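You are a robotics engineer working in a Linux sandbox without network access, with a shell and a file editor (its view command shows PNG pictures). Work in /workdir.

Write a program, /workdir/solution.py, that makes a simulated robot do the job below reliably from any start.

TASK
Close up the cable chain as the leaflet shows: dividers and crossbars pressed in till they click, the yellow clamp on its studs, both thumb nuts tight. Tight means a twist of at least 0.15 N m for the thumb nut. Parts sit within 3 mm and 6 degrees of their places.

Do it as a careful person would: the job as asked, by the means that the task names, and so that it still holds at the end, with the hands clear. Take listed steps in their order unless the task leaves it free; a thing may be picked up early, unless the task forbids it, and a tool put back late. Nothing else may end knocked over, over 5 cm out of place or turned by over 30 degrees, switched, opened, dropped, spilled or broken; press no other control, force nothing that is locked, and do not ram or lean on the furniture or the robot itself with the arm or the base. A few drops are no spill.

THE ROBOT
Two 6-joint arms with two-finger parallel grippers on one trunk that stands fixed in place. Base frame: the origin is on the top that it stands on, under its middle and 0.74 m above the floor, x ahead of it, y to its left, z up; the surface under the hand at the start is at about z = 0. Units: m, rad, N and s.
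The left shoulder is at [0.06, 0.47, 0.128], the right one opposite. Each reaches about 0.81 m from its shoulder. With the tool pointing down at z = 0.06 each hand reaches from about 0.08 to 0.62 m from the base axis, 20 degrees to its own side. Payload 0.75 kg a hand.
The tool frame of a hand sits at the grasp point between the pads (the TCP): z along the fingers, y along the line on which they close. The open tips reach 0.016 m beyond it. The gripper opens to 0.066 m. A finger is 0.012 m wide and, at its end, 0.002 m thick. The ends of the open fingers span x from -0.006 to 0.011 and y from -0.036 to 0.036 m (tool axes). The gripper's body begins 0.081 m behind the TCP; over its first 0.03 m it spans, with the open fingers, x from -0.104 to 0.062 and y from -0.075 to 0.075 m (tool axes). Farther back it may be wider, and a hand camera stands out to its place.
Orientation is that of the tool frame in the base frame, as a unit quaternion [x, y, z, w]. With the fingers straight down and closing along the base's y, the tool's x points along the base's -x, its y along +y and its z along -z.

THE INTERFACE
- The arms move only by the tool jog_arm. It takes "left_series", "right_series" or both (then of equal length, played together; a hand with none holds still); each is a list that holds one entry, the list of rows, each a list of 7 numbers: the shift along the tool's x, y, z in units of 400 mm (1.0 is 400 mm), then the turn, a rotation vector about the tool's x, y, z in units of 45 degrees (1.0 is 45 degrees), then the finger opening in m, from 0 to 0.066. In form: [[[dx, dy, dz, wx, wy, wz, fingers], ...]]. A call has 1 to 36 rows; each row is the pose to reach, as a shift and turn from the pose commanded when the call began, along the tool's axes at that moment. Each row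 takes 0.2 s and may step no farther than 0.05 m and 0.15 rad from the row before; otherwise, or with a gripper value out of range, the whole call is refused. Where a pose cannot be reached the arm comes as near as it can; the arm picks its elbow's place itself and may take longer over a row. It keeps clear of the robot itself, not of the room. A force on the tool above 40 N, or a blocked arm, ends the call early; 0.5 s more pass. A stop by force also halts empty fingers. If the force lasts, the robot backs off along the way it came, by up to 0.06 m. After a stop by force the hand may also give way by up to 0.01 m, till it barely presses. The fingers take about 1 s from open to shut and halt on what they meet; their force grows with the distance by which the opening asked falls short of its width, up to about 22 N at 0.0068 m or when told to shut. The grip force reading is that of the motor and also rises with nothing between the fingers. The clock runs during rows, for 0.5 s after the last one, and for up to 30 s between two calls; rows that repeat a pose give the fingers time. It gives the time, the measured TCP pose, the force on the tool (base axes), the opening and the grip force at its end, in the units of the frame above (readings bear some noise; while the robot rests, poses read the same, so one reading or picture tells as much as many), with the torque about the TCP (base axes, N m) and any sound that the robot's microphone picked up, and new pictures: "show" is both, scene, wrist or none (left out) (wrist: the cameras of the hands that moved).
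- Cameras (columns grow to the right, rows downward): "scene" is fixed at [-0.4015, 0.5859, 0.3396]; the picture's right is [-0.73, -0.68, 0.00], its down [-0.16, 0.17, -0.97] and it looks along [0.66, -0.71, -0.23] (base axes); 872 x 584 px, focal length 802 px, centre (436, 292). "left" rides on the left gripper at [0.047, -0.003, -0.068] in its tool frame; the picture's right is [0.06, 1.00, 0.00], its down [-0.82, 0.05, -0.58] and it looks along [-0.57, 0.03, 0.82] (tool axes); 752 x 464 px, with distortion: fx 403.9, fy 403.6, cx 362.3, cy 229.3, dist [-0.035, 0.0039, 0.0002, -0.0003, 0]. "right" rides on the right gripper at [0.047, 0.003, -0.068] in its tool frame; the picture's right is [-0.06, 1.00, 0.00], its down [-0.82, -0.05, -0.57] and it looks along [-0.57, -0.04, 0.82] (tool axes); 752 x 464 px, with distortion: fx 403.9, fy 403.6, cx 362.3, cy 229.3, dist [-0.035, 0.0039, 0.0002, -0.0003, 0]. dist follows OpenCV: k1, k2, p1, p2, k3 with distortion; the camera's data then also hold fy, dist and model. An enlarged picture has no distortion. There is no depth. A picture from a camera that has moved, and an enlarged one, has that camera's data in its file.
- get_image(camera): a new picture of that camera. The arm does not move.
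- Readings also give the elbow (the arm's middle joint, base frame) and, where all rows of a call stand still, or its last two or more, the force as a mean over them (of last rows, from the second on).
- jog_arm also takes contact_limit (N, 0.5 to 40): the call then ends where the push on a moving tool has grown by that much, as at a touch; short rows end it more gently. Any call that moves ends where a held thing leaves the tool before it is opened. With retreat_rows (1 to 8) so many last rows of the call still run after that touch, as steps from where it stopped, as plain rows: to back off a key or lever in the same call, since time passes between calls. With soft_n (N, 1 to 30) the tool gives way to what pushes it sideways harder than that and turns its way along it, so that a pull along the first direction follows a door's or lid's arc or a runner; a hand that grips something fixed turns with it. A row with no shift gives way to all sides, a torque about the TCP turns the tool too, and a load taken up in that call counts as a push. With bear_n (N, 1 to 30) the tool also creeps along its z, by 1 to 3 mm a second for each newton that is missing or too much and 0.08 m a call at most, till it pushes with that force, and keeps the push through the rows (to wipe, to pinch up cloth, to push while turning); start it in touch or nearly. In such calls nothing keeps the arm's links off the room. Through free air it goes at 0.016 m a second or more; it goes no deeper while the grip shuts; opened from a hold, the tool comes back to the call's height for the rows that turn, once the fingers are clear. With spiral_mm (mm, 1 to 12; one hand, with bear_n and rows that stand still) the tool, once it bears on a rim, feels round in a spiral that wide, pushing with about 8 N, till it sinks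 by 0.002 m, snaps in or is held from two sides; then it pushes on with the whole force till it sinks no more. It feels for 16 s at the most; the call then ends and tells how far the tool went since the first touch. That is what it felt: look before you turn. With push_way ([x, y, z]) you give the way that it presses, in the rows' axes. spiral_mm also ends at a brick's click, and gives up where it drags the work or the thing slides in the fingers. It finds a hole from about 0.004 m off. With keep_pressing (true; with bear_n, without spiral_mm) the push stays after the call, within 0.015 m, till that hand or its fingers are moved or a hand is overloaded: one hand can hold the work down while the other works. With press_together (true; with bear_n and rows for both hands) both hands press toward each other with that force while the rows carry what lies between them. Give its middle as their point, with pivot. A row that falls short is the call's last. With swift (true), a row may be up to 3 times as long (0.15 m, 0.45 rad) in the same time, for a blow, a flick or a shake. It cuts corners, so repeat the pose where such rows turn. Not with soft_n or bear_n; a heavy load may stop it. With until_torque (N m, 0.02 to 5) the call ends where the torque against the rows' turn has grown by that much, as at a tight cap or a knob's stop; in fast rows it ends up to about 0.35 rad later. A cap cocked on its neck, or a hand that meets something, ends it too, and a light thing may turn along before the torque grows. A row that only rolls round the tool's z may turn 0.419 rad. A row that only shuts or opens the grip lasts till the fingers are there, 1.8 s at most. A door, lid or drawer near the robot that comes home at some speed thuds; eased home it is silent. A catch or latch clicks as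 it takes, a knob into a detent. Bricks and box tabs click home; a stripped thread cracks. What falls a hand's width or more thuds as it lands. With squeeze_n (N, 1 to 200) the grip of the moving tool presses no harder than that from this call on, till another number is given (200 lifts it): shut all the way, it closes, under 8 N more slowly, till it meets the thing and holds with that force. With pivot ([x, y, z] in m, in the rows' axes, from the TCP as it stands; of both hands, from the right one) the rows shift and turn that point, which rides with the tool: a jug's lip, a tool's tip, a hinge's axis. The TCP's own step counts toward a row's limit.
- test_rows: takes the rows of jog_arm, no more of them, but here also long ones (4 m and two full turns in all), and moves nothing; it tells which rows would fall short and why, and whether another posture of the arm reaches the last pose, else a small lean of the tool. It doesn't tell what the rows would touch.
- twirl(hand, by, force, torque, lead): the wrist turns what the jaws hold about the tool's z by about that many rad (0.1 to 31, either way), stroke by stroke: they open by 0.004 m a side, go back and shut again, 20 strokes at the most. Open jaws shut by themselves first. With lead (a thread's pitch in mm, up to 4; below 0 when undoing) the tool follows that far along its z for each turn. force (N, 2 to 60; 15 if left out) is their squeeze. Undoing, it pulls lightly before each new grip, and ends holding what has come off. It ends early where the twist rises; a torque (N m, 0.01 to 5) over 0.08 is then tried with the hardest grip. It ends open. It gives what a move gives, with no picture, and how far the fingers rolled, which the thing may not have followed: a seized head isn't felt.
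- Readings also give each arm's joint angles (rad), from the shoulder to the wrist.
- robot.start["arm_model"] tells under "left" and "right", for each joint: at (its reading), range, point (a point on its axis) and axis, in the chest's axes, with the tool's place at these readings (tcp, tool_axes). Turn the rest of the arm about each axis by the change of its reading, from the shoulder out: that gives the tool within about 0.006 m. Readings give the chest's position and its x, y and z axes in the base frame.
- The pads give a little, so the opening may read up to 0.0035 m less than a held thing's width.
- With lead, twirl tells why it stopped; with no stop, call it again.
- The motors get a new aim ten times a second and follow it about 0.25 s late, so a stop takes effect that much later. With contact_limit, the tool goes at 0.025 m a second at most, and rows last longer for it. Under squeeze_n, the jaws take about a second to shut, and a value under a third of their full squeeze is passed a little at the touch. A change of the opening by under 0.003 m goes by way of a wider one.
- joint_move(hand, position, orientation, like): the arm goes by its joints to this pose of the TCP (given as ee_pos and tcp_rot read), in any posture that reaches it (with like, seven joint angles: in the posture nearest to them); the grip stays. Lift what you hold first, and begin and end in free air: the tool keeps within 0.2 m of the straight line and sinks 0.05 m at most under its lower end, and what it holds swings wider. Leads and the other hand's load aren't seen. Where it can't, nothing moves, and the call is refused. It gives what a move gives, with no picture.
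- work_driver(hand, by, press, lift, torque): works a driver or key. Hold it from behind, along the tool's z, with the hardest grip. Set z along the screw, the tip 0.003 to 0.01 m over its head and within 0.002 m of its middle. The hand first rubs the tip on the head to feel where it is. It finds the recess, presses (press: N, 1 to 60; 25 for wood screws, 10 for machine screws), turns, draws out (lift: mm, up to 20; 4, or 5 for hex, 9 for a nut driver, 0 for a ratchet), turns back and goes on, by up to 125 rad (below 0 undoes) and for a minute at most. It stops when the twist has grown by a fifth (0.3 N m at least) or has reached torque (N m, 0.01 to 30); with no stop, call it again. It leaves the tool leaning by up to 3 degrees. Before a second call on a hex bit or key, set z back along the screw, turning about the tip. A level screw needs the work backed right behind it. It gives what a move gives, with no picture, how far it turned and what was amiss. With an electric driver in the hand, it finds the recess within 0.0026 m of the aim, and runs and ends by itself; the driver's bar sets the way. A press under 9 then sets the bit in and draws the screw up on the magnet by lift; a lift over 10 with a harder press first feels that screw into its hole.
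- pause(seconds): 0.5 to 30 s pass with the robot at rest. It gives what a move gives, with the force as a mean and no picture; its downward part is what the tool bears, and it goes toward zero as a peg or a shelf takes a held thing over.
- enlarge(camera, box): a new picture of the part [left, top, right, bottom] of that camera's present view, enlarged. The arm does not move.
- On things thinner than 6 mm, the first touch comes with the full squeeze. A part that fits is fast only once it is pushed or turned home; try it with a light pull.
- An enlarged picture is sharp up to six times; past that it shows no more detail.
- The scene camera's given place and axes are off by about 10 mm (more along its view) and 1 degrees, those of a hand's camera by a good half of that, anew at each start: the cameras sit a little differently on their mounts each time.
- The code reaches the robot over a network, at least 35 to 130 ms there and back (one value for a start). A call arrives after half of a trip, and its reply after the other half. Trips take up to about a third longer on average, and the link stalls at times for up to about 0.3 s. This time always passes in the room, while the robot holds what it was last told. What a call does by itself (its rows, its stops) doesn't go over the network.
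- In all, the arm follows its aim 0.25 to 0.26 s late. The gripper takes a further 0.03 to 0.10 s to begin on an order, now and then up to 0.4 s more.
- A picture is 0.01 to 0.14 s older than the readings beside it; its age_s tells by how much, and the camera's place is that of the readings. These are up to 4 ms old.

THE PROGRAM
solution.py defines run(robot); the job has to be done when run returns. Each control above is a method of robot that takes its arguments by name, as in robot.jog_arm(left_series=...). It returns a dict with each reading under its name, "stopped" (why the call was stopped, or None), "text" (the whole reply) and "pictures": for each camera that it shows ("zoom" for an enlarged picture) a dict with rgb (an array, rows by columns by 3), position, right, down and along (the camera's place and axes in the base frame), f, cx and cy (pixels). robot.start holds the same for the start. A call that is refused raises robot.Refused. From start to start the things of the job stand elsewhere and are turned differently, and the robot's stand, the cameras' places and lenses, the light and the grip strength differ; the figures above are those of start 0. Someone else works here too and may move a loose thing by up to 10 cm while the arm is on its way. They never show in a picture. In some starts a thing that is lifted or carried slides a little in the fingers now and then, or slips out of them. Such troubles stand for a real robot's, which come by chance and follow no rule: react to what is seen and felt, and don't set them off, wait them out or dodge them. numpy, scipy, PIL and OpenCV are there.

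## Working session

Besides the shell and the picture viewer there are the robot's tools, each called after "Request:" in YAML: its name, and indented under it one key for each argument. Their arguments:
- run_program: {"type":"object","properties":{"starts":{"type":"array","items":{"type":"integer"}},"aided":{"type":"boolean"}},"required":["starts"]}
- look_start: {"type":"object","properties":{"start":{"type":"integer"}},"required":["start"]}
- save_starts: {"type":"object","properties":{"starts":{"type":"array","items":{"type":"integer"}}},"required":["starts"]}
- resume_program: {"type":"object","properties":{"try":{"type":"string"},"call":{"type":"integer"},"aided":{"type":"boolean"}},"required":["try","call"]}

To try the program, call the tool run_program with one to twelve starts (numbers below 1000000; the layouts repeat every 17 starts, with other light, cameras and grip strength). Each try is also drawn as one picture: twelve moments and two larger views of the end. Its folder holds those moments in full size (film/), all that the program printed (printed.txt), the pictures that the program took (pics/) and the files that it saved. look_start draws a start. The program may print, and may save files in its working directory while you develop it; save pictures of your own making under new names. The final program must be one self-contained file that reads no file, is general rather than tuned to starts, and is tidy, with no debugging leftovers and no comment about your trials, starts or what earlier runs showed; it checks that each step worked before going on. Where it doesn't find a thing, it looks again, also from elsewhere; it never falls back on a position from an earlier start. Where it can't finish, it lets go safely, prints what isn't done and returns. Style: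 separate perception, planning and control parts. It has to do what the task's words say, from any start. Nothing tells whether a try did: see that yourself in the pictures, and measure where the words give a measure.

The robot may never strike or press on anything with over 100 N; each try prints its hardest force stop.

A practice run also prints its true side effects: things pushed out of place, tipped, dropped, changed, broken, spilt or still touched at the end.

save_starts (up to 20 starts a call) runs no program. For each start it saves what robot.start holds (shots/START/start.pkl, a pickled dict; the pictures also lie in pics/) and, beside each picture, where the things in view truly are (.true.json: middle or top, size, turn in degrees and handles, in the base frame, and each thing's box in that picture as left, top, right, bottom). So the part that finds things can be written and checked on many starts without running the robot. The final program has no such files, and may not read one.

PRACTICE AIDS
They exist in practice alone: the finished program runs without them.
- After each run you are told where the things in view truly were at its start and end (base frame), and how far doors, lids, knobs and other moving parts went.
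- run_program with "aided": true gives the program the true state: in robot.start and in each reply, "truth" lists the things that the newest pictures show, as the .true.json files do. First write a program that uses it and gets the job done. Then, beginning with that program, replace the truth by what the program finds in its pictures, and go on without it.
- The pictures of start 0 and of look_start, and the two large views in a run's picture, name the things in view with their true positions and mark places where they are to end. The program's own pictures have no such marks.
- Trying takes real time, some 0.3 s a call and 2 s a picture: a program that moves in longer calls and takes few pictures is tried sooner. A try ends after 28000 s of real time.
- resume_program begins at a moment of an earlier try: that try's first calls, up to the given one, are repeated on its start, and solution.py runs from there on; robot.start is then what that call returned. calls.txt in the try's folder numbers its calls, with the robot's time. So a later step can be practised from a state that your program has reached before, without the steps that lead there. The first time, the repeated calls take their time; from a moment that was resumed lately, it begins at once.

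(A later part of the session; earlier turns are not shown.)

```bash
cd /workdir/dev && cat src/h_plan.py src/i_skill.py
```

```text
# ======================================================================================
# Planning: grips, routes and viewpoints
# ======================================================================================

NEVER = np.inf
LEAN_COSTS = {0: 0.0, -10: 0.6, 10: 0.7, -20: 1.6, 20: 1.9}
MARGIN_COSTS = {6 * MM: 0.0, 3 * MM: 1.0, 1 * MM: 2.5}
RELAY_COST = 2.5
RELEASE_MARGIN = 4.3 * MM
TRAVEL_HEIGHT = 0.095
LANE_X = -0.08
NUT_STEP = np.pi / 6

# Points on the gripper's body and camera, with some room to spare.
BODY = np.vstack([box('unknown', (-108, 66), (-78, 78), (-200, -79)).surface(20 * MM),
                  box('unknown', (25, 75), (-25, 25), (-80, -55)).surface(12 * MM)])


@functools.cache
def hull(opening):
    """Points on the outside of the hand at an opening in m."""
    side = opening / 2 / MM + 32
    fingers = np.vstack([s.surface(3 * MM) for s in fingers_model(opening).solids[::2]])
    return np.vstack([fingers, box('unknown', (-28, 22), (-side, side), (-80, -41)).surface(12 * MM),
                      BODY])


def downward(x, y, z, yaw, lean=0.0):
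    """The hand with its fingertips at a point, leaning about the line on which they close."""
    return shift(x, y, z) @ turn(z=yaw) @ DOWN @ turn(y=lean) @ shift(*-FINGERTIP)


def grips_of(kind):
    """The poses that a part may have in the hand, with their costs, the cheapest first."""
    grips = [(0.9 * rank + cost, inverse(downward(x * MM, y * MM, z * MM, yaw, lean)))
             for rank, (x, y, z, yaw) in enumerate(kind.holds) for lean, cost in LEAN_COSTS.items()]
    return sorted(grips, key=lambda grip: grip[0])


def turns_of(kind):
    return [turn(z=angle) for angle in range(0, 360, kind.symmetry)]


def cheapest(options, otherwise=None):
    """The option whose first entry is the least."""
    return min(options, key=lambda option: option[0], default=otherwise)


def clearance(points, things, enough):
    return min((model.distance(carry(inverse(placed), points), enough) for model, placed in things),
               default=enough)


class Transfer:
    """How an arm is to take a part and where it is to put it.

    `grip` is the part's pose in the hand once it is `turned` into a pose that looks the same.
    """

    def __init__(self, cost, arm, part, grip, turned, margin, goal):
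        self.cost, self.arm, self.part, self.grip = cost, arm, part, grip
        self.turned, self.margin, self.goal = turned, margin, goal
        self.final = True

    @property
    def grasp(self):
        return self.part.placed @ self.turned @ inverse(self.grip)


class Planner:
    """Chooses arms, grips and ways by what they cost in reach and in room for the hand."""

    def __init__(self, bench, arms):
        self.bench, self.arms = bench, arms

    @staticmethod
    def strain(arm, hand):
        """What it costs an arm to work at a pose and just above it."""
        cost = 0.0
        for height in (0.025, 0.0):
            joints = arm.posture(shift(z=height) @ hand)
            if joints is None or joints[2] < 0.25:
                return NEVER
            cost = max(cost, 10 * max(0.0, 0.6 - joints[2]) + 5 * max(0.0, abs(joints[5]) - 2.6))
        return cost

    def crowding(self, hand, opening, without=(), wanted=4 * MM):
        """What it costs that the hand comes close to other things."""
        room = clearance(carry(hand, hull(opening)), self.bench.known(without), wanted)
        return NEVER if room < -1.5 * MM else 3 * (1 - room / wanted) ** 2

    def _taking(self, arm, grip, part, bound):
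        """The cost, turn and finger margin of the best way to take a part with a grip."""
        best = bound, None, None
        for turned in turns_of(part.kind):
            hand = part.placed @ turned @ inverse(grip)
            cost = self.strain(arm, hand) + 0.1 * apart(hand, arm.hand)[1] / 180
            cost += 1.5 * sum(distance < 8 * MM and angle < 8
                              for distance, angle in (apart(hand, h) for h in part.failed_holds))
            for margin, narrowness in MARGIN_COSTS.items():
                if cost + narrowness < best[0]:
                    crowding = self.crowding(hand, part.kind.width + 2 * margin, [part])
                    best = cheapest([best, (cost + narrowness + crowding, turned, margin)])
        return best

    def putting(self, arm, grip, kind, place, parts=(), height=0.0):
        """The cost and pose of the best way to bring a part to a place with a grip.

        The camera should face the middle of the station, as that is what it steers by.
        """
        best = NEVER, None
        for turned in turns_of(kind):
            hand = shift(z=height) @ place @ turned @ inverse(grip)
            cost = self.strain(arm, hand) + 0.15 - 0.15 * unit(hand[:2, 3]) @ hand[:2, 0]
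            if cost < best[0]:
                cost += self.crowding(hand, kind.width + 2 * RELEASE_MARGIN, parts, 2 * MM)
                best = cheapest([best, (cost, place @ turned)])
        return best

    def transfer(self, parts, place, arms, height=0.0, bound=NEVER):
        """The best way for one arm to bring one of the parts to a place, or None.

        The part is let go of at `height` above that place.
        """
        best, kind = None, parts[0].kind
        for (grip_cost, grip), arm in itertools.product(grips_of(kind), arms):
            if grip_cost >= bound:
                break
            put_cost, goal = self.putting(arm, grip, kind, place, parts, height)
            for part in parts:
                cost = grip_cost + put_cost + apart(part.placed, place)[0]
                if cost < bound:
                    take_cost, turned, margin = self._taking(arm, grip, part, bound - cost)
                    if turned is not None:
                        bound = cost + take_cost
                        best = Transfer(bound, arm, part, grip, turned, margin, goal)
        return best

    def spots(self, kind, without=()):
        """Free places on the rack where a part can be left, those best for both arms first."""
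        places = RACK_SEATS if kind is DIVIDERS else [
            shift(RACK_X * MM, y * MM, RACK_TOP * MM + kind.rest) for y in range(-88, 89, 44)]
        outline = np.vstack([solid.surface(5 * MM) for solid in kind.model.solids])
        others = [(part.kind.model, part.placed) for part in self.bench.loose if part not in without]
        return sorted((place for place in places
                       if clearance(carry(place, outline), others, 0.03) > 0.025),
                      key=lambda place: abs((self.bench.calibration.station @ place)[1, 3]))

    def set_aside(self, parts, arms):
        """The best way to put one of the parts on the rack, or None."""
        for spot in self.spots(parts[0].kind):
            plan = self.transfer(parts, spot, arms)
            if plan:
                plan.final = False
                return plan
        return None

    def delivery(self, parts, seat):
        """The next transfer on the way to a seat: straight there, or to the rack first."""
        kind = parts[0].kind
        height = kind.engaged if kind in (CLAMPS, NUTS) else 0.0
        best = self.transfer(parts, seat, self.arms, height)
        for spot in self.spots(kind)[:2]:
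            bound = (best.cost if best else NEVER) - RELAY_COST
            onward = bound > 0 and self.transfer([Part(kind, spot)], seat, self.arms, height, bound)
            first = onward and self.transfer(parts, spot, self.arms, 0.0, bound - onward.cost)
            if first:
                best, first.final = first, False
                best.cost += onward.cost + RELAY_COST
        return best

    def touching(self, point, yaws, arms, without):
        """The arm and pose with which shut fingertips best come down on a point, or None."""
        options = [(cost + self.strain(arm, hand), arm, hand) for lean, cost in LEAN_COSTS.items()
                   for hand in (downward(*point, yaw, lean) for yaw in yaws) for arm in arms]
        cost, arm, hand = cheapest(
            [(cost + 0.3 * apart(hand, arm.hand)[1] / 180 + self.crowding(hand, 0.0, without), arm, hand)
             for cost, arm, hand in options if cost < NEVER], (NEVER, None, None))
        return (arm, hand) if cost < NEVER else None

    def strokes(self, point):
        """For turning a nut with the fingertips at a point: the arm, its pose at the beginning
        of a stroke, and the longest stroke that keeps the hand clear of the leaflet."""
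        options = []
        for arm in self.arms:
            hands = [shift(*point) @ turn(z=yaw) @ DOWN @ shift(z=-FINGERTIP[2])
                     for yaw in range(0, 360, 15)]
            postures = [(joints, hand) for hand in hands if (joints := arm.posture(hand)) is not None]
            postures.sort(key=lambda pair: pair[0][5])
            for free, run in itertools.groupby(postures, lambda pair: pair[0][2] > 0.25 and clearance(
                    carry(pair[1], BODY), self.bench.known(), 0.01) > 2 * MM):
                run = list(run)
                stroke = NUT_STEP * min((len(run) - 1) // 2, 9)
                if free and stroke > 0:
                    spare = (len(run) - 1 - round(2 * stroke / NUT_STEP)) // 2
                    options.append((1 / stroke + max(0.0, 0.6 - run[0][0][2]), arm, run[spare][1], stroke))
        if not options:
            raise Mishap('no arm can turn the nut')
        return cheapest(options)[1:]

    def lookout(self, point, preferred_yaw):
        """An arm and a pose from which its camera looks down on a point, or None."""
        options = []
        for arm, yaw, (lean, cost) in itertools.product(self.arms, range(0, 360, 45),
                                                        ((20, 0.0), (0, 0.5), (-20, 1.5))):
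            hand = downward(0, 0, 0, yaw, lean)
            hand = shift(*(point - carry(hand, (-0.035, 0, 0.15)))) @ hand
            cost += self.strain(arm, hand) + abs(wrap(yaw - preferred_yaw)) / 90
            if cost < NEVER and carry(hand, FINGERTIP)[2] > TRAVEL_HEIGHT:
                options.append((cost + self.crowding(hand, WIDE_OPEN, wanted=0.02), arm, hand))
        cost, arm, hand = cheapest(options, (NEVER, None, None))
        return (arm, hand) if cost < NEVER else None

    @staticmethod
    def drawn_in(arm, hand):
        """The pose itself or, if that is too far, the next one toward the shoulder."""
        inward = unit((arm.shoulder - hand[:3, 3]) * (1, 1, 0))
        for pull in np.arange(0, 0.25, 0.01):
            joints = arm.posture(shift(*inward * pull) @ hand)
            if joints is not None and joints[2] > 0.25:
                return shift(*inward * pull) @ hand
        raise Mishap(f'{arm.side} arm finds no way')

    def route(self, arm, goal):
        """Poses that lead up, over everything on the bench and down to a goal.

        Where the straight way passes the leaflet or the robot too closely, it takes a lane
        between the two.
        """
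        ends = [self.drawn_in(arm, shift(z=max(0.0, TRAVEL_HEIGHT - carry(hand, FINGERTIP)[2])) @ hand)
                for hand in (arm.hand, goal)]
        tall = [(model, placed) for model, placed in self.bench.known() if model in (ROBOT, LEAFLET)]
        wanted = min(clearance(carry(hand, BODY), tall, 0.017) for hand in ends) - 2 * MM
        options = []
        for by_lane in ((), (0,), (1,), (0, 1)):
            try:
                way = [ends[0], *(self.drawn_in(arm, shift(LANE_X - ends[k][0, 3]) @ ends[k])
                                  for k in by_lane), ends[1]]
            except Mishap:
                continue
            postures = [arm.posture(hand) for hand in way]
            room = min(clearance(carry(arm.hand_at(joints), BODY), tall, 0.02)
                       for a, b in zip(postures, postures[1:]) for joints in arm.line(a, b, 0.03))
            options.append((-room, way))
            if room >= wanted:
                break
        way = [arm.hand, *cheapest(options)[1]]
        return [hand for before, hand in zip(way, way[1:])
                if not np.allclose(hand, before, atol=MM) and not np.allclose(hand, goal, atol=MM)] + [goal]


# ======================================================================================
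# Control: what one arm can do
# ======================================================================================

NUDGES = np.array([(0, 0), (0, 0), (0.9, 0), (-0.9, 0), (0, 0.9), (0, -0.9)]) * MM
SLIPS = [np.eye(4), shift(x=0.005), shift(x=-0.005), shift(z=0.005), turn(y=10), turn(y=-10)]
GRIP_SLACK = np.r_[2.5 * MM, 0.8 * MM, 2 * MM, np.radians([1.0, 3.0, 1.0])]
PRESS_FORCES = (4, 8, 12, 16, 20, 25)
TIGHT, TIGHT_ENOUGH = 0.30, 0.22


class Worker:
    """An arm with its camera. `load` is the part that it holds, `grip` that part's pose in the hand."""

    def __init__(self, arm, bench, planner):
        self.arm, self.eye, self.bench, self.planner = arm, Eye(arm), bench, planner
        self.load, self.grip = None, np.eye(4)

    def travel(self, hand):
        self.arm.move(*self.planner.route(self.arm, hand))

    def rise(self, height, step=0.03):
        self.arm.move(self.planner.drawn_in(self.arm, shift(z=height) @ self.arm.hand), step=step)

    def look(self):
        """A new view, which also refreshes the calibration where it shows the station."""
        view = self.eye.shoot()
        self.bench.sight(view, [(self.load.kind.model, view.hand @ self.grip)] if self.load else [])
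        return view

    def feels(self, kind):
        """Whether the shut fingers stand as far apart as such a part is wide."""
        return max(kind.width - 4 * MM, 1.2 * MM) < self.arm.gap < kind.width + 2 * MM

    def approach(self, plan):
        """Look at a part from above. Tells whether it lies as the plan took it to."""
        part, before = plan.part, plan.part.placed
        self.arm.opening = part.kind.width + 2 * plan.margin
        self.travel(self.planner.drawn_in(self.arm, shift(z=0.07) @ plan.grasp @ shift(x=0.025)))
        self.bench.find_again(self.look(), part, (20, 10, 5, 3))
        return part.kind.alike(before, part.placed, 6 * MM, 8)

    def pick(self, plan):
        """Take a part that the hand has approached."""
        arm, part, kind = self.arm, plan.part, plan.part.kind
        span = part.placed[2, 3] + kind.model.high[2] - carry(plan.grasp, FINGERTIP)[2]
        arm.move(shift(z=span + 0.012) @ plan.grasp, step=0.03)
        self.bench.find_again(self.look(), part, (8, 4, 3))
        part.failed_holds.append(plan.grasp)
        if plan.margin < 4 * MM:
            arm.move(shift(z=span + 4 * MM) @ plan.grasp, step=0.03)
            tips = shift(*FINGERTIP)
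            arm.aim(tips, shift(z=span) @ plan.grasp @ tips, 0.012)
            arm.sink((arm.hand - plan.grasp)[2, 3], 2)
        else:
            arm.move(plan.grasp, step=0.015)
        sideways, _, deep, _, pitch, _ = twist_of(
            inverse(arm.hand) @ part.placed @ plan.turned @ inverse(plan.grip))
        arm.grip(0.0)
        if not self.feels(kind):
            raise Mishap(f'missed the {kind.name}')
        self.bench.loose.remove(part)
        self.load, self.grip = part, pose((sideways, 0, deep), (0, pitch, 0)) @ plan.grip
        part.failed_holds.clear()
        self.rise(0.02, step=0.012)

    def check_grip(self):
        """Measure in a new view how the load lies in the fingers."""
        kind, view = self.load.kind, self.look()
        if not self.feels(kind):
            raise Mishap(f'lost the {kind.name}')
        slack = np.kron(np.eye(2), np.abs(self.grip[:3, :3].T)) @ GRIP_SLACK
        slack[5] = kind.slack[5] if kind is NUTS else slack[5]
        tips = inverse(self.grip) @ shift(*FINGERTIP)
        fit = self.bench.fit(view, Part(kind, view.hand @ self.grip),
                             [tips @ slip @ inverse(tips) for slip in SLIPS], slack=slack)
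        if fit is None:
            raise Mishap(f'cannot see the {kind.name} in the fingers')
        self.grip = inverse(view.hand) @ fit.placed

    def height_over(self, goal):
        return (self.arm.hand @ self.grip - goal)[2, 3]

    def holding_at(self, goal, height):
        """The hand's pose that holds the load at a height over a goal."""
        return shift(z=height) @ goal @ inverse(self.grip)

    def insert(self, goal):
        """Bring the load over its seat and lower it until it has gone in."""
        arm, kind = self.arm, self.load.kind
        foot = shift(z=kind.model.low[2])
        self.travel(self.holding_at(goal, kind.touch + 0.025))
        self.check_grip()
        for nudge in NUDGES:
            arm.move(self.holding_at(goal, kind.touch + 5 * MM), step=0.03)
            self.check_grip()
            arm.aim(self.grip @ foot, shift(*nudge, kind.touch) @ goal @ foot, kind.radius)
            arm.sink(self.height_over(goal) - kind.touch + 3 * MM)
            arm.sink(np.clip(self.height_over(goal) - kind.engaged + 2 * MM, 0, 3 * MM), 2)
            if self.height_over(goal) < kind.engaged:
                return
        raise Mishap(f'the {kind.name} does not go in')

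    def release(self, placed=None):
        """Let go of the load, which is a loose part from then on, and return it."""
        part, self.load = self.load, None
        part.placed = self.arm.hand @ self.grip if placed is None else placed
        self.bench.loose.append(part)
        self.arm.relax()
        self.arm.grip(part.kind.width + 2 * RELEASE_MARGIN)
        return part

    def lay_down(self, goal):
        """Put the load on the rack."""
        if self.load.kind is DIVIDERS:
            self.insert(goal)
        else:
            self.travel(self.holding_at(goal, 0.02))
            self.check_grip()
            self.arm.move(self.holding_at(goal, 3 * MM), step=0.02)
        self.arm.sink(self.height_over(goal), 1)
        self.release()
        self.rise(0.03)

    def press(self):
        """Press down ever harder until something clicks. Tells whether it did."""
        clicks = self.arm.clicks
        for force in PRESS_FORCES:
            self.arm.sink(1 * MM, force)
            if self.arm.clicks > clicks:
                return True
        return False

    def touch(self, hand):
        """Bring the shut fingertips down to a pose, where they meet something."""
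        arm, over = self.arm, shift(z=8 * MM) @ hand
        arm.opening = 0.0
        if apart(arm.hand, over)[0] < 0.06 and arm.fingertips[2] > carry(over, FINGERTIP)[2]:
            arm.move(over, step=0.02)
        else:
            self.travel(over)
        arm.grip(0.0)
        tips = shift(*FINGERTIP)
        arm.aim(tips, hand @ tips, 0.0, tolerance=1.2 * MM)
        arm.sink((arm.hand - hand)[2, 3])

    def press_on(self, hand):
        """Press with the shut fingertips at a pose. Tells whether something clicked."""
        clicks = self.arm.clicks
        self.touch(hand)
        if self.arm.clicks == clicks:
            self.press()
        self.arm.relax()
        return self.arm.clicks > clicks

    def inspect(self, part):
        """Step back from a part just worked on, and see where it is."""
        arm = self.arm
        clear = max(part.placed[2, 3] + part.kind.model.high[2], WALL_TOP * MM) + 0.012
        raised = shift(z=max(clear - arm.fingertips[2], 0.012)) @ arm.hand
        back = (0.075 if part.kind is CROSSBARS else 0.012) * (arm.gap < MM or part.kind is NUTS)
        arm.opening = max(arm.opening, 0.03) if arm.gap < MM else arm.opening
        arm.move(self.planner.drawn_in(arm, raised),
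                 self.planner.drawn_in(arm, shift(z=0.008) @ raised @ shift(x=back / 2)), step=0.025)
        self.bench.find_again(self.look(), part, (10, 5, 3))

    def centre(self, hand):
        """Bring the open fingers back around a nut's axis where they have strayed."""
        arm, tips = self.arm, shift(z=FINGERTIP[2])
        for _ in range(3):
            miss = (arm.hand @ tips - hand @ tips)[:3, 3]
            if np.abs(miss).max() < 1.3 * MM:
                return
            arm.move(shift(z=4 * MM) @ hand, step=0.02)
            arm.aim(tips, hand @ tips, 0.003)
            arm.sink((arm.hand - hand)[2, 3])

    def tighten(self):
        """Turn on in small steps while the twist grows. Tells whether the nut is tight."""
        arm, twists = self.arm, []
        while len(twists) < 9 and max(twists, default=0) < TIGHT:
            arm.must_play([arm.command + 0.08 * np.eye(6)[5]] * 4)
            twists.append(arm.twist)
        return max(twists) > TIGHT_ENOUGH

    def screw(self, start, stroke):
        """Run a nut down its stud stroke by stroke, from the hand's pose `start`, and tighten it."""
        arm, wide = self.arm, NUTS.width + 2 * RELEASE_MARGIN
        arm.opening = wide
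        self.travel(shift(z=0.03) @ start)
        self.look()
        arm.move(shift(z=4 * MM) @ start, step=0.02)
        turned, stiff = 0.0, False
        while turned < 70:
            self.centre(start)
            first = arm.joints[5]
            arm.grip(0.0)
            if not self.feels(NUTS):
                raise Mishap('the nut is not between the fingers')
            tight = stiff and self.tighten()
            stiff = not stiff and not arm.roll(stroke, pace=0.3, until_torque=0.15)
            arm.grip(wide)
            if tight:
                return
            turned += max(arm.joints[5] - first, 1.0)
            arm.roll(first - arm.joints[5])
        raise Mishap('the nut does not get tight')
```

```bash
cd /workdir/dev && cat src/j_job.py; cat spy.py rp.py lg.py t19.py t17.py sv.py build.py m1.py
```

```text
# ======================================================================================
# The job
# ======================================================================================

# Fingertip places (mm), headings and leans of the left hand in the base frame, mirrored for the
# right one: where it looks at the bench from, and where it waits.
OUTLOOKS = [(330, 270, 250, 90, 20), (380, 330, 250, -20, 15), (170, 100, 230, 0, 20),
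            (310, 340, 250, -90, 20), (220, 230, 250, -135, 20), (340, 130, 190, -180, 15)]
PARKING = (300, 420, 220, -45, 0)
SEARCH_GRID = [(x * MM, y * MM, 0.0) for x in (90, 230, 370, 510) for y in range(-520, 521, 130)]
BEHIND_CHAIN = np.array([0.085, -0.08, 0.0])
TRIES = 8


class Job:
    """Surveys the bench and then fills the seats in the leaflet's order."""

    def __init__(self, robot):
        start = robot.start
        self.calibration = Calibration({
            side: Kinematics(start['arm_model'][side], start['chest position']) for side in SIDES})
        self.bench = Bench(self.calibration)
        self.arms = [Arm(robot, side, self.calibration) for side in SIDES]
        self.planner = Planner(self.bench, self.arms)
        self.workers = {arm: Worker(arm, self.bench, self.planner) for arm in self.arms}
        self.busy = None
        self.open_seats = {kind: list(seats) for kind, seats in SEATS.items()}

    def mirrored(self, arm, x, y, z, yaw, lean):
        side = 1 if arm.side == 'left' else -1
        return inverse(self.calibration.station) @ downward(x * MM, side * y * MM, z * MM, side * yaw, lean)

    def park(self):
        if self.busy:
            self.busy.travel(self.mirrored(self.busy.arm, *PARKING))
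            self.busy = None

    def use(self, arm):
        """The arm's worker, once the other arm is out of the way."""
        if self.busy is not self.workers[arm]:
            self.park()
            self.busy = self.workers[arm]
        return self.busy

    def tour(self, arm):
        """Look around with one hand until its camera and the station are known."""
        eye, views = self.workers[arm].eye, []
        for offset in ((0, 0, 0, 0, 0), (-30, -30, -20, 15, -10), (-50, 20, 10, -20, -5)):
            for outlook in OUTLOOKS:
                arm.move(self.mirrored(arm, *np.add(outlook, offset)))
                views.append(eye.shoot())
            arm.move(self.mirrored(arm, *PARKING))
            if eye.find_mount(views[-6::3]) and self.bench.find_station(views[-6:]):
                return views
        raise Mishap('the cable chain was not found')

    def survey(self):
        left, right = self.arms
        right.move(self.mirrored(right, *PARKING))
        views = self.tour(left) + self.tour(right)
        self.bench.find_leaflet(views)
        self.bench.find_dividers(views[2::3])
        self.bench.discover(views, SEATS)

    def search(self, kind, near):
        """Look for a missing part from place to place, beginning near a point."""
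        grid = carry(inverse(self.calibration.station), SEARCH_GRID)
        points = [near * (1, 1, 0), *sorted(grid, key=lambda point: np.linalg.norm(point - near))]
        missing = self.bench.missing(kind)
        for yaw, point in itertools.product((180, 45), points):
            lookout = self.planner.lookout(point, yaw)
            if lookout:
                worker = self.use(lookout[0])
                worker.arm.opening = WIDE_OPEN
                worker.travel(lookout[1])
                self.bench.discover([worker.look()], [kind], (0.0, 0.024, 0.054))
                if self.bench.missing(kind) < missing:
                    return
        raise Mishap(f'a {kind.name} was not found')

    def fetch(self, plan_for, kind):
        """Take up a part as planned, planning anew as long as it is not where it was seen."""
        for _ in range(6):
            plan = plan_for()
            if plan is None:
                raise Mishap(f'no {kind.name} can be taken')
            worker = self.use(plan.arm)
            if worker.approach(plan):
                worker.pick(plan)
                return worker, plan
        raise Mishap(f'the {kind.name} keeps moving')

    def deliver(self, kind, seat):
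        """Bring a part to a seat, by way of the rack if need be. It is still held in the end."""
        while True:
            if not self.bench.of(kind):
                self.search(kind, self.bench.last_lost.get(kind, BEHIND_CHAIN))
            worker, plan = self.fetch(lambda: self.planner.delivery(self.bench.of(kind), seat), kind)
            if plan.final:
                worker.insert(plan.goal)
                return worker
            worker.lay_down(plan.goal)

    def click_home(self, worker, part, seat):
        """Press on a part that sits over its seat until it clicks."""
        for along in (0.0, 0.7, -0.7):
            point = carry(seat, (0, along * part.kind.radius * (part.kind is CROSSBARS), part.kind.model.high[2]))
            yaw = heading(worker.arm.hand @ DOWN)
            touching = self.planner.touching(point, (yaw, yaw + 180), self.arms, [part])
            if touching:
                worker = self.use(touching[0])
                clicked = worker.press_on(touching[1])
                worker.inspect(part)
                self.confirm(part, seat)
                if clicked:
                    return
        raise Mishap(f'the {part.kind.name} does not click')

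    @staticmethod
    def confirm(part, seat, distance=2.5 * MM):
        if not part.kind.alike(part.placed, seat, distance, 5):
            raise Mishap(f'the {part.kind.name} is not in its place')

    def fit_part(self, kind, seat):
        """Put one part in its seat and make it fast."""
        clicks = sum(arm.clicks for arm in self.arms)
        worker = self.deliver(kind, seat)
        if kind is DIVIDERS and sum(arm.clicks for arm in self.arms) == clicks:
            worker.press()
        part = worker.release(seat if kind is CLAMPS else None)
        if kind is NUTS:
            worker.rise(0.02)
            arm, start, stroke = self.planner.strokes(seat[:3, 3] + (0, 0, 2 * MM))
            worker = self.use(arm)
            worker.screw(start, stroke)
            part.placed = seat
        worker.inspect(part)
        if kind in (DIVIDERS, CROSSBARS) and sum(arm.clicks for arm in self.arms) == clicks:
            self.confirm(part, seat, 4 * MM)
            self.click_home(worker, part, seat)
        self.confirm(part, seat)
        part.placed = seat
        self.bench.loose.remove(part)
        self.bench.fitted.append(part)

    def recover(self):
        """After a mishap: put down what is still held, open the fingers and lift the hand."""
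        worker = self.busy
        if worker is None:
            return
        arm, part = worker.arm, worker.load
        if part and worker.feels(part.kind):
            try:
                for spot in self.planner.spots(part.kind):
                    goal = self.planner.putting(arm, worker.grip, part.kind, spot)[1]
                    if goal is not None:
                        return worker.lay_down(goal)
            except Mishap as mishap:
                print(mishap)
        if worker.load:
            self.bench.last_lost[part.kind] = arm.fingertips
            worker.load = None
        arm.relax()
        arm.grip(min(max(arm.opening, arm.gap + 2 * RELEASE_MARGIN), WIDE_OPEN))
        worker.rise(max(0.0, TRAVEL_HEIGHT - arm.fingertips[2]))

    def fill(self, kind, seat):
        """Fill one seat, trying again after mishaps. Tells whether that succeeded."""
        for _ in range(TRIES):
            try:
                self.fit_part(kind, seat)
                return True
            except Mishap as mishap:
                print(mishap)
            try:
                self.recover()
            except Mishap as mishap:
                print(mishap)
        return False

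    def work(self):
        self.survey()
        for kind, seats in self.open_seats.items():
            seats[:] = [seat for seat in seats if not self.fill(kind, seat)]
            if seats:
                break

    def report(self):
        undone = [f'{len(seats)} {kind.name}(s)' for kind, seats in self.open_seats.items() if seats]
        print('Not fitted: ' + ', '.join(undone) + '.' if undone else 'The cable chain is closed up.')


def run(robot):
    job = Job(robot)
    try:
        job.work()
        job.park()
    except Mishap as mishap:
        print(mishap)
    job.report()
import pickle, time, traceback
np.set_printoptions(precision=1,suppress=True,linewidth=220)
def tw(t): v=twist_of(t); return np.r_[v[:3]*1000,np.degrees(v[3:])]
def extra(r):
    return ' | '.join(l for l in r['text'].split('\n') if not l.startswith(('left_','right_','chest','time_s','left joints','right joints')))
TRACE=open('trace.txt','w'); SPY=None
def say(*a):
    print('[%d %.0fs p%d]'%(len(SPY.log),SPY.last['time_s'],SPY.pics),*a,file=TRACE,flush=True)
class Spy:
    def __init__(s,r):
        global SPY; SPY=s; s._r=r; s.start=r.start; s.Refused=r.Refused; s.log=[]; s.last=r.start; s.pics=0
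    def __getattr__(s,name):
        def call(**kw):
            r=getattr(s._r,name)(**kw); s.last=r if 'time_s' in r else s.last; s.pics+=len(r.get('pictures',{}))
            s.log.append((name,kw,{**{k:v for k,v in r.items() if k!='pictures'},'shown':list(r.get('pictures',{}))}))
            if name!='get_image' and (r['stopped'] or 'heard' in r['text']): say('   !',r['stopped'],extra(r)[:160])
            return r
        return call
    def save(s): pickle.dump(s.log,open('log.pkl','wb'))
def hook(cls,name,after=None,before=None):
    f=getattr(cls,name)
    def g(self,*a,**k):
        if before: before(self,*a,**k)
        r=f(self,*a,**k)
        if after: after(self,r,*a,**k)
        return r
    setattr(cls,name,g)
KINDS=list(SEATS); SNAPS=[]; JOB=None
def state(job):
    c=job.calibration; b=job.bench; P=lambda L:[(KINDS.index(p.kind),p.placed,p.failed_holds) for p in L]
    return dict(cal=(c.state.copy(),c.doubt.copy(),c.first_guess,dict(c.last_joints)),loose=P(b.loose),fitted=P(b.fitted),leaflet=b.leaflet,
        arms=[dict(opening=a.opening,neutral=a.neutral.copy(),command=a.command,joints=a.joints,gap=a.gap,clicks=a.clicks) for a in job.arms],
        workers=[(w.eye.mount,w.load and KINDS.index(w.load.kind),w.grip) for w in job.workers.values()],busy=job.busy and job.arms.index(job.busy.arm),
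        call=len(SPY.log),pic=SPY.pics)
def restore(job,st):
    c=job.calibration; b=job.bench; c.state,c.doubt,c.first_guess,c.last_joints=pickle.loads(pickle.dumps(st['cal']))
    def P(L):
        out=[]
        for k,pl,f in L: out.append(Part(KINDS[k],pl)); out[-1].failed_holds=list(f)
        return out
    b.loose,b.fitted,b.leaflet=P(st['loose']),P(st['fitted']),st['leaflet']
    for a,d in zip(job.arms,st['arms']): a.__dict__.update(pickle.loads(pickle.dumps(d)))
    for w,(m,l,g) in zip(job.workers.values(),st['workers']): w.eye.mount,w.grip=m,g; w.load=None if l is None else Part(KINDS[l],np.eye(4))
    job.busy=None if st['busy'] is None else job.workers[job.arms[st['busy']]]
    for k,seats in job.open_seats.items(): seats[:]=[s for s in seats if not any(p.kind is k and np.allclose(p.placed[:3,3],s[:3,3],atol=.004) for p in b.fitted)]
def keep(job): global JOB; JOB=job
hook(Job,'__init__',lambda j,r,*a: keep(j))
hook(Eye,'shoot',lambda e,r: SNAPS.append(dict(state(JOB),side=e.arm.side,tag='pic')))
def _fit_part(j,kind,seat): SNAPS.append(dict(state(j),tag='part')); say('=====',kind.name,seat[:3,3]*1000)
hook(Job,'fit_part',before=_fit_part)
hook(Job,'survey',lambda j,r: say('survey',tw(j.calibration.station),[j.bench.missing(k) for k in KINDS],'leaflet',None if j.bench.leaflet is None else tw(j.bench.leaflet),*['\n    %s %s'%(p.kind.name,tw(p.placed)) for p in j.bench.loose if p.kind is not DIVIDERS]))
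def _learn(b,view,fit):
    if fit.count: say('    sight %.2f %d'%(fit.support,fit.count),tw(inverse(fit.placed)@view.hand)[:3]-tw(view.hand)[:3])
hook(Bench,'_learn',before=_learn)
hook(Bench,'fit',lambda b,r,view,part,*a,**k: b.calibration.last_joints and JOB.busy and say('    fit',part.kind.name,*(('%.2f %d'%(r.support,r.count),'at',r.placed[:3,3]*1000,'change',tw(inverse(part.placed)@r.placed)) if r else ('NONE at',part.placed[:3,3]*1000))))
hook(Worker,'approach',before=lambda w,p: say(' approach',w.arm.side,'cost %.1f margin %.0f final %s'%(p.cost,p.margin*1000,p.final),'part',p.part.placed[:3,3]*1000,'yaw %.0f>%.0f lean %.0f'%(heading(p.grasp@DOWN),heading(p.goal@inverse(p.grip)@DOWN),np.degrees(np.arcsin((p.goal@inverse(p.grip))[2,0])))))
hook(Worker,'pick',lambda w,r,p: say(' picked gap %.1f'%(w.arm.gap*1000),tw(w.grip@inverse(p.grip))))
GOAL=None
def _ins(w,goal): global GOAL; GOAL=goal
hook(Worker,'insert',before=_ins); hook(Worker,'lay_down',before=_ins)
def _rel(a):
    w=JOB.workers[a]
    return ('load',np.r_[(a.hand@w.grip-GOAL)[:3,3]*1000,np.degrees(rotvec_of(a.hand@w.grip@inverse(GOAL)))]) if w.load and GOAL is not None else ('tips',a.fingertips*1000)
N0=0
def _aim0(a,*x,**k): global N0; N0=len(SPY.log)
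hook(Arm,'aim',lambda a,r,held,goal,radius,**k: say('    aim %d calls'%(len(SPY.log)-N0),a.landing(held,goal,radius)[0]*1000),_aim0)
hook(Arm,'sink',lambda a,r,depth,force=0: say('    sink %.1f %dN'%(depth*1000,force),*_rel(a),'F',np.array(a.reply[a.side+'_wrist_force'])))
hook(Arm,'roll',lambda a,r,angle,**k: angle>0 and say('    roll',r,'j %.2f twist %.2f gap %.1f'%(a.joints[5],a.twist,a.gap*1000),carry(a.hand,(0,0,.016))*1000))
hook(Worker,'tighten',lambda w,r: say('  tighten',r,'twist %.2f'%w.arm.twist))
for _n in ('release','lay_down','press_on','inspect','screw'): hook(Worker,_n,before=lambda w,*a,_n=_n: say(' ',_n))
hook(Job,'recover',before=lambda j: say(' RECOVER')); hook(Job,'search',before=lambda j,k,near: say(' SEARCH',k.name,near*1000))
_mi=Mishap.__init__
def _mishap(s,*a): _mi(s,*a); say(' MISHAP',*a)
Mishap.__init__=_mishap
_run=run
def run(robot):
    robot=Spy(robot); t=time.process_time()
    try: (globals().get('go') or _run)(robot)
    except Exception as e: say(traceback.format_exc()); print('CRASH',repr(e))
    finally:
        robot.save(); pickle.dump(SNAPS,open('snaps.pkl','wb')); print('calls',len(robot.log),'pics',robot.pics,'cpu %.0f'%(time.process_time()-t))
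from lay import *
KINDS=list(SEATS)
class FR: pass
_src=open(D+'/spy.py').read(); exec(_src[_src.index('def restore'):_src.index('def keep')])
class Run:
    def __init__(s,name):
        s.dir=glob.glob('/workdir/runs/'+name+'*')[0]; s.n=int(s.dir.split('start')[-1])
        s.snaps=[x for x in pickle.load(open(s.dir+'/snaps.pkl','rb')) if x['tag']=='pic']
        fs=sorted(glob.glob(s.dir+'/pics/*.png')); s.files=fs[len(fs)-len(s.snaps):]
        R=FR(); R.start=pickle.load(open(f'/workdir/shots/{s.n%17}/start.pkl','rb')); s.job=Job(R)
    def view(s,p):
        """state just after picture p (1-based) was taken, and its view"""
        st=s.snaps[p-1]; restore(s.job,st); w=s.job.workers[s.job.arms[SIDES.index(st['side'])]]
        return w,View(w.eye,load(s.files[p-1]))
def crop(view,model,placed,known,size=170,scale=4,draw=True):
    g=view.ground; c=view.picture.project(carry(g@placed,np.zeros(3)))
    im=overlay(view.picture,[(model,g@placed)]+view.before_camera(known),g,which=(0,) if draw else (),scale=scale)
    x0=int(np.clip(c[0]-size/2,0,752-size)); y0=int(np.clip(c[1]-size/2,0,464-size))
    return im[y0*scale:(y0+size)*scale,x0*scale:(x0+size)*scale]
import pickle,sys,glob,numpy as np
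np.set_printoptions(precision=1,suppress=True,linewidth=200)
L=pickle.load(open(glob.glob('/workdir/runs/'+sys.argv[1]+'*')[0]+'/log.pkl','rb'))
for k in range(int(sys.argv[2]),int(sys.argv[3])+1):
    n,kw,r=L[k-1]
    if n!='jog_arm': print(k,n); continue
    h='left' if 'left_series' in kw else 'right'; rows=np.array(kw[h+'_series'][0])*[400,400,400,45,45,45,1000]
    print(k,h[0],len(rows),rows[-1],'pos',np.array(r[h+'_ee_pos'])*1000,'F',r[h+'_wrist_force'],'gap',r[h+'_finger_gap'],'q',np.round(r[h+'_joint angles'],2).tolist(),r['stopped'] or '',[l for l in r['text'].split('\n') if not l.startswith(('left','right','chest','time'))])
from rp import *
R=Run(sys.argv[1]); ims=[]
for p in map(int,sys.argv[2:]):
    w,v=R.view(p); B=R.job.bench; B.sight(v,[(w.load.kind.model,v.hand@w.grip)] if w.load else [])
    if w.load: part=Part(w.load.kind,v.hand@w.grip)
    else: part=min(B.loose,key=lambda q:np.linalg.norm(q.placed[:3,3]-carry(v.hand,FINGERTIP)))
    f=B.fit(v,part); P=f.placed if f else part.placed
    ims+=[crop(v,part.kind.model,P,B.known([part]),230,2,d) for d in (True,)]
cv2.imwrite('/tmp/m.png',montage(ims,4))
from sv import *
KN={'hose clamp':CLAMPS,'hose divider':DIVIDERS,'crossbar':CROSSBARS,'thumb nut':NUTS}
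def alltruth(n):
    T={}
    for f in glob.glob(f'/workdir/shots/{n}/pics/*.true.json'):
        for t in json.load(open(f))['things']: T[t['name'],tuple(t['centre'])]=t
    return list(T.values())
for run in RUNS[int(sys.argv[1])::int(sys.argv[2])]:
    cal,arms,eyes,views,_=survey(run); truth=alltruth(int(run[-3:])%17)
    d=np.array([t['centre'] for t in truth if 'divider' in t['name']]); W=shift(d[0,0]+.15,d[:,1].mean())
    B=Bench(cal); t=time.time(); ok=[]
    for h in SIDES:
        vs=[v for v in views if v.eye is eyes[h]]
        ok+=[eyes[h].find_mount(vs[:4:3]),B.find_station(vs)]
    t1=time.time(); B.find_leaflet(views); t2=time.time()
    B.find_dividers(views[2::3]); B.discover(views,NEEDED)
    print(run[-3:],all(ok),tw(inverse(W)@cal.station).round(1),'t %.1f %.1f %.1f'%(t1-t,t2-t1,time.time()-t2),[B.missing(k) for k in NEEDED])
    used=[]; out=''
    for x in truth:
        P=inverse(W)@shift(*x['centre'])@turn(z=x['yaw'])
        if 'leaf' in x['name']:
            out+=' leaflet %s'%(None if B.leaflet is None else tw(inverse(P@turn(z=90)@shift(x=-.0965))@B.leaflet)[[0,1,5]].round(0)); continue
        c=[p for p in B.loose if p.kind is KN[x['name']] and np.linalg.norm((p.placed-P)[:3,3])<0.03]
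        if not c: out+=' MISS %s %s'%(x['name'],(P[:3,3]*1000).round(0)); continue
        used.append(c[0]); e=(c[0].placed-P)[:3,3]*1000
        if np.abs(e).max()>4: out+=' %s%s'%(x['name'][:5],e.round(0))
    for p in B.loose:
        if p not in used: out+=' EXTRA %s %s'%(p.kind.name,(p.placed[:3,3]*1000).round(0))
    print('    ',out)
from lib import *
class FakeRobot: pass
def survey(run):
    """views of a survey run, with a fresh calibration"""
    L=pickle.load(open(run+'/log.pkl','rb')); V=pickle.load(open(run+'/views.pkl','rb'))
    n=int(run.split('start')[-1]); st=pickle.load(open(f'/workdir/shots/{n%17}/start.pkl','rb'))
    R=FakeRobot(); R.start=st
    cal=Calibration({h:Kinematics(st['arm_model'][h],st['chest position']) for h in SIDES})
    arms={h:Arm(R,h,cal) for h in SIDES}; eyes={h:Eye(arms[h]) for h in SIDES}
    files=sorted(glob.glob(run+'/pics/*.png'))[3:]; views=[]
    for f,v in zip(files,V):
        a=arms[v['side']]; a.joints,a.gap=v['joints'],v['gap']; views.append(View(eyes[v['side']],load(f)))
    truth=json.load(open(f'/workdir/shots/{n%17}/pics/000_left.true.json'))['things']
    return cal,arms,eyes,views,truth
RUNS=sorted(glob.glob('/workdir/runs/029_*')+glob.glob('/workdir/runs/030_*'))
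import glob,sys,os
D=os.path.dirname(os.path.abspath(__file__))
text=''.join(open(f).read() for f in sorted(glob.glob(D+'/src/*.py')))
for f in sys.argv[1:]: text+='\n\n'+open(D+'/'+f).read()
open(D+'/../solution.py','w').write(text.rstrip()+'\n')
compile(text,'solution.py','exec'); print('built',len(text.splitlines()))
TRIES=3
```

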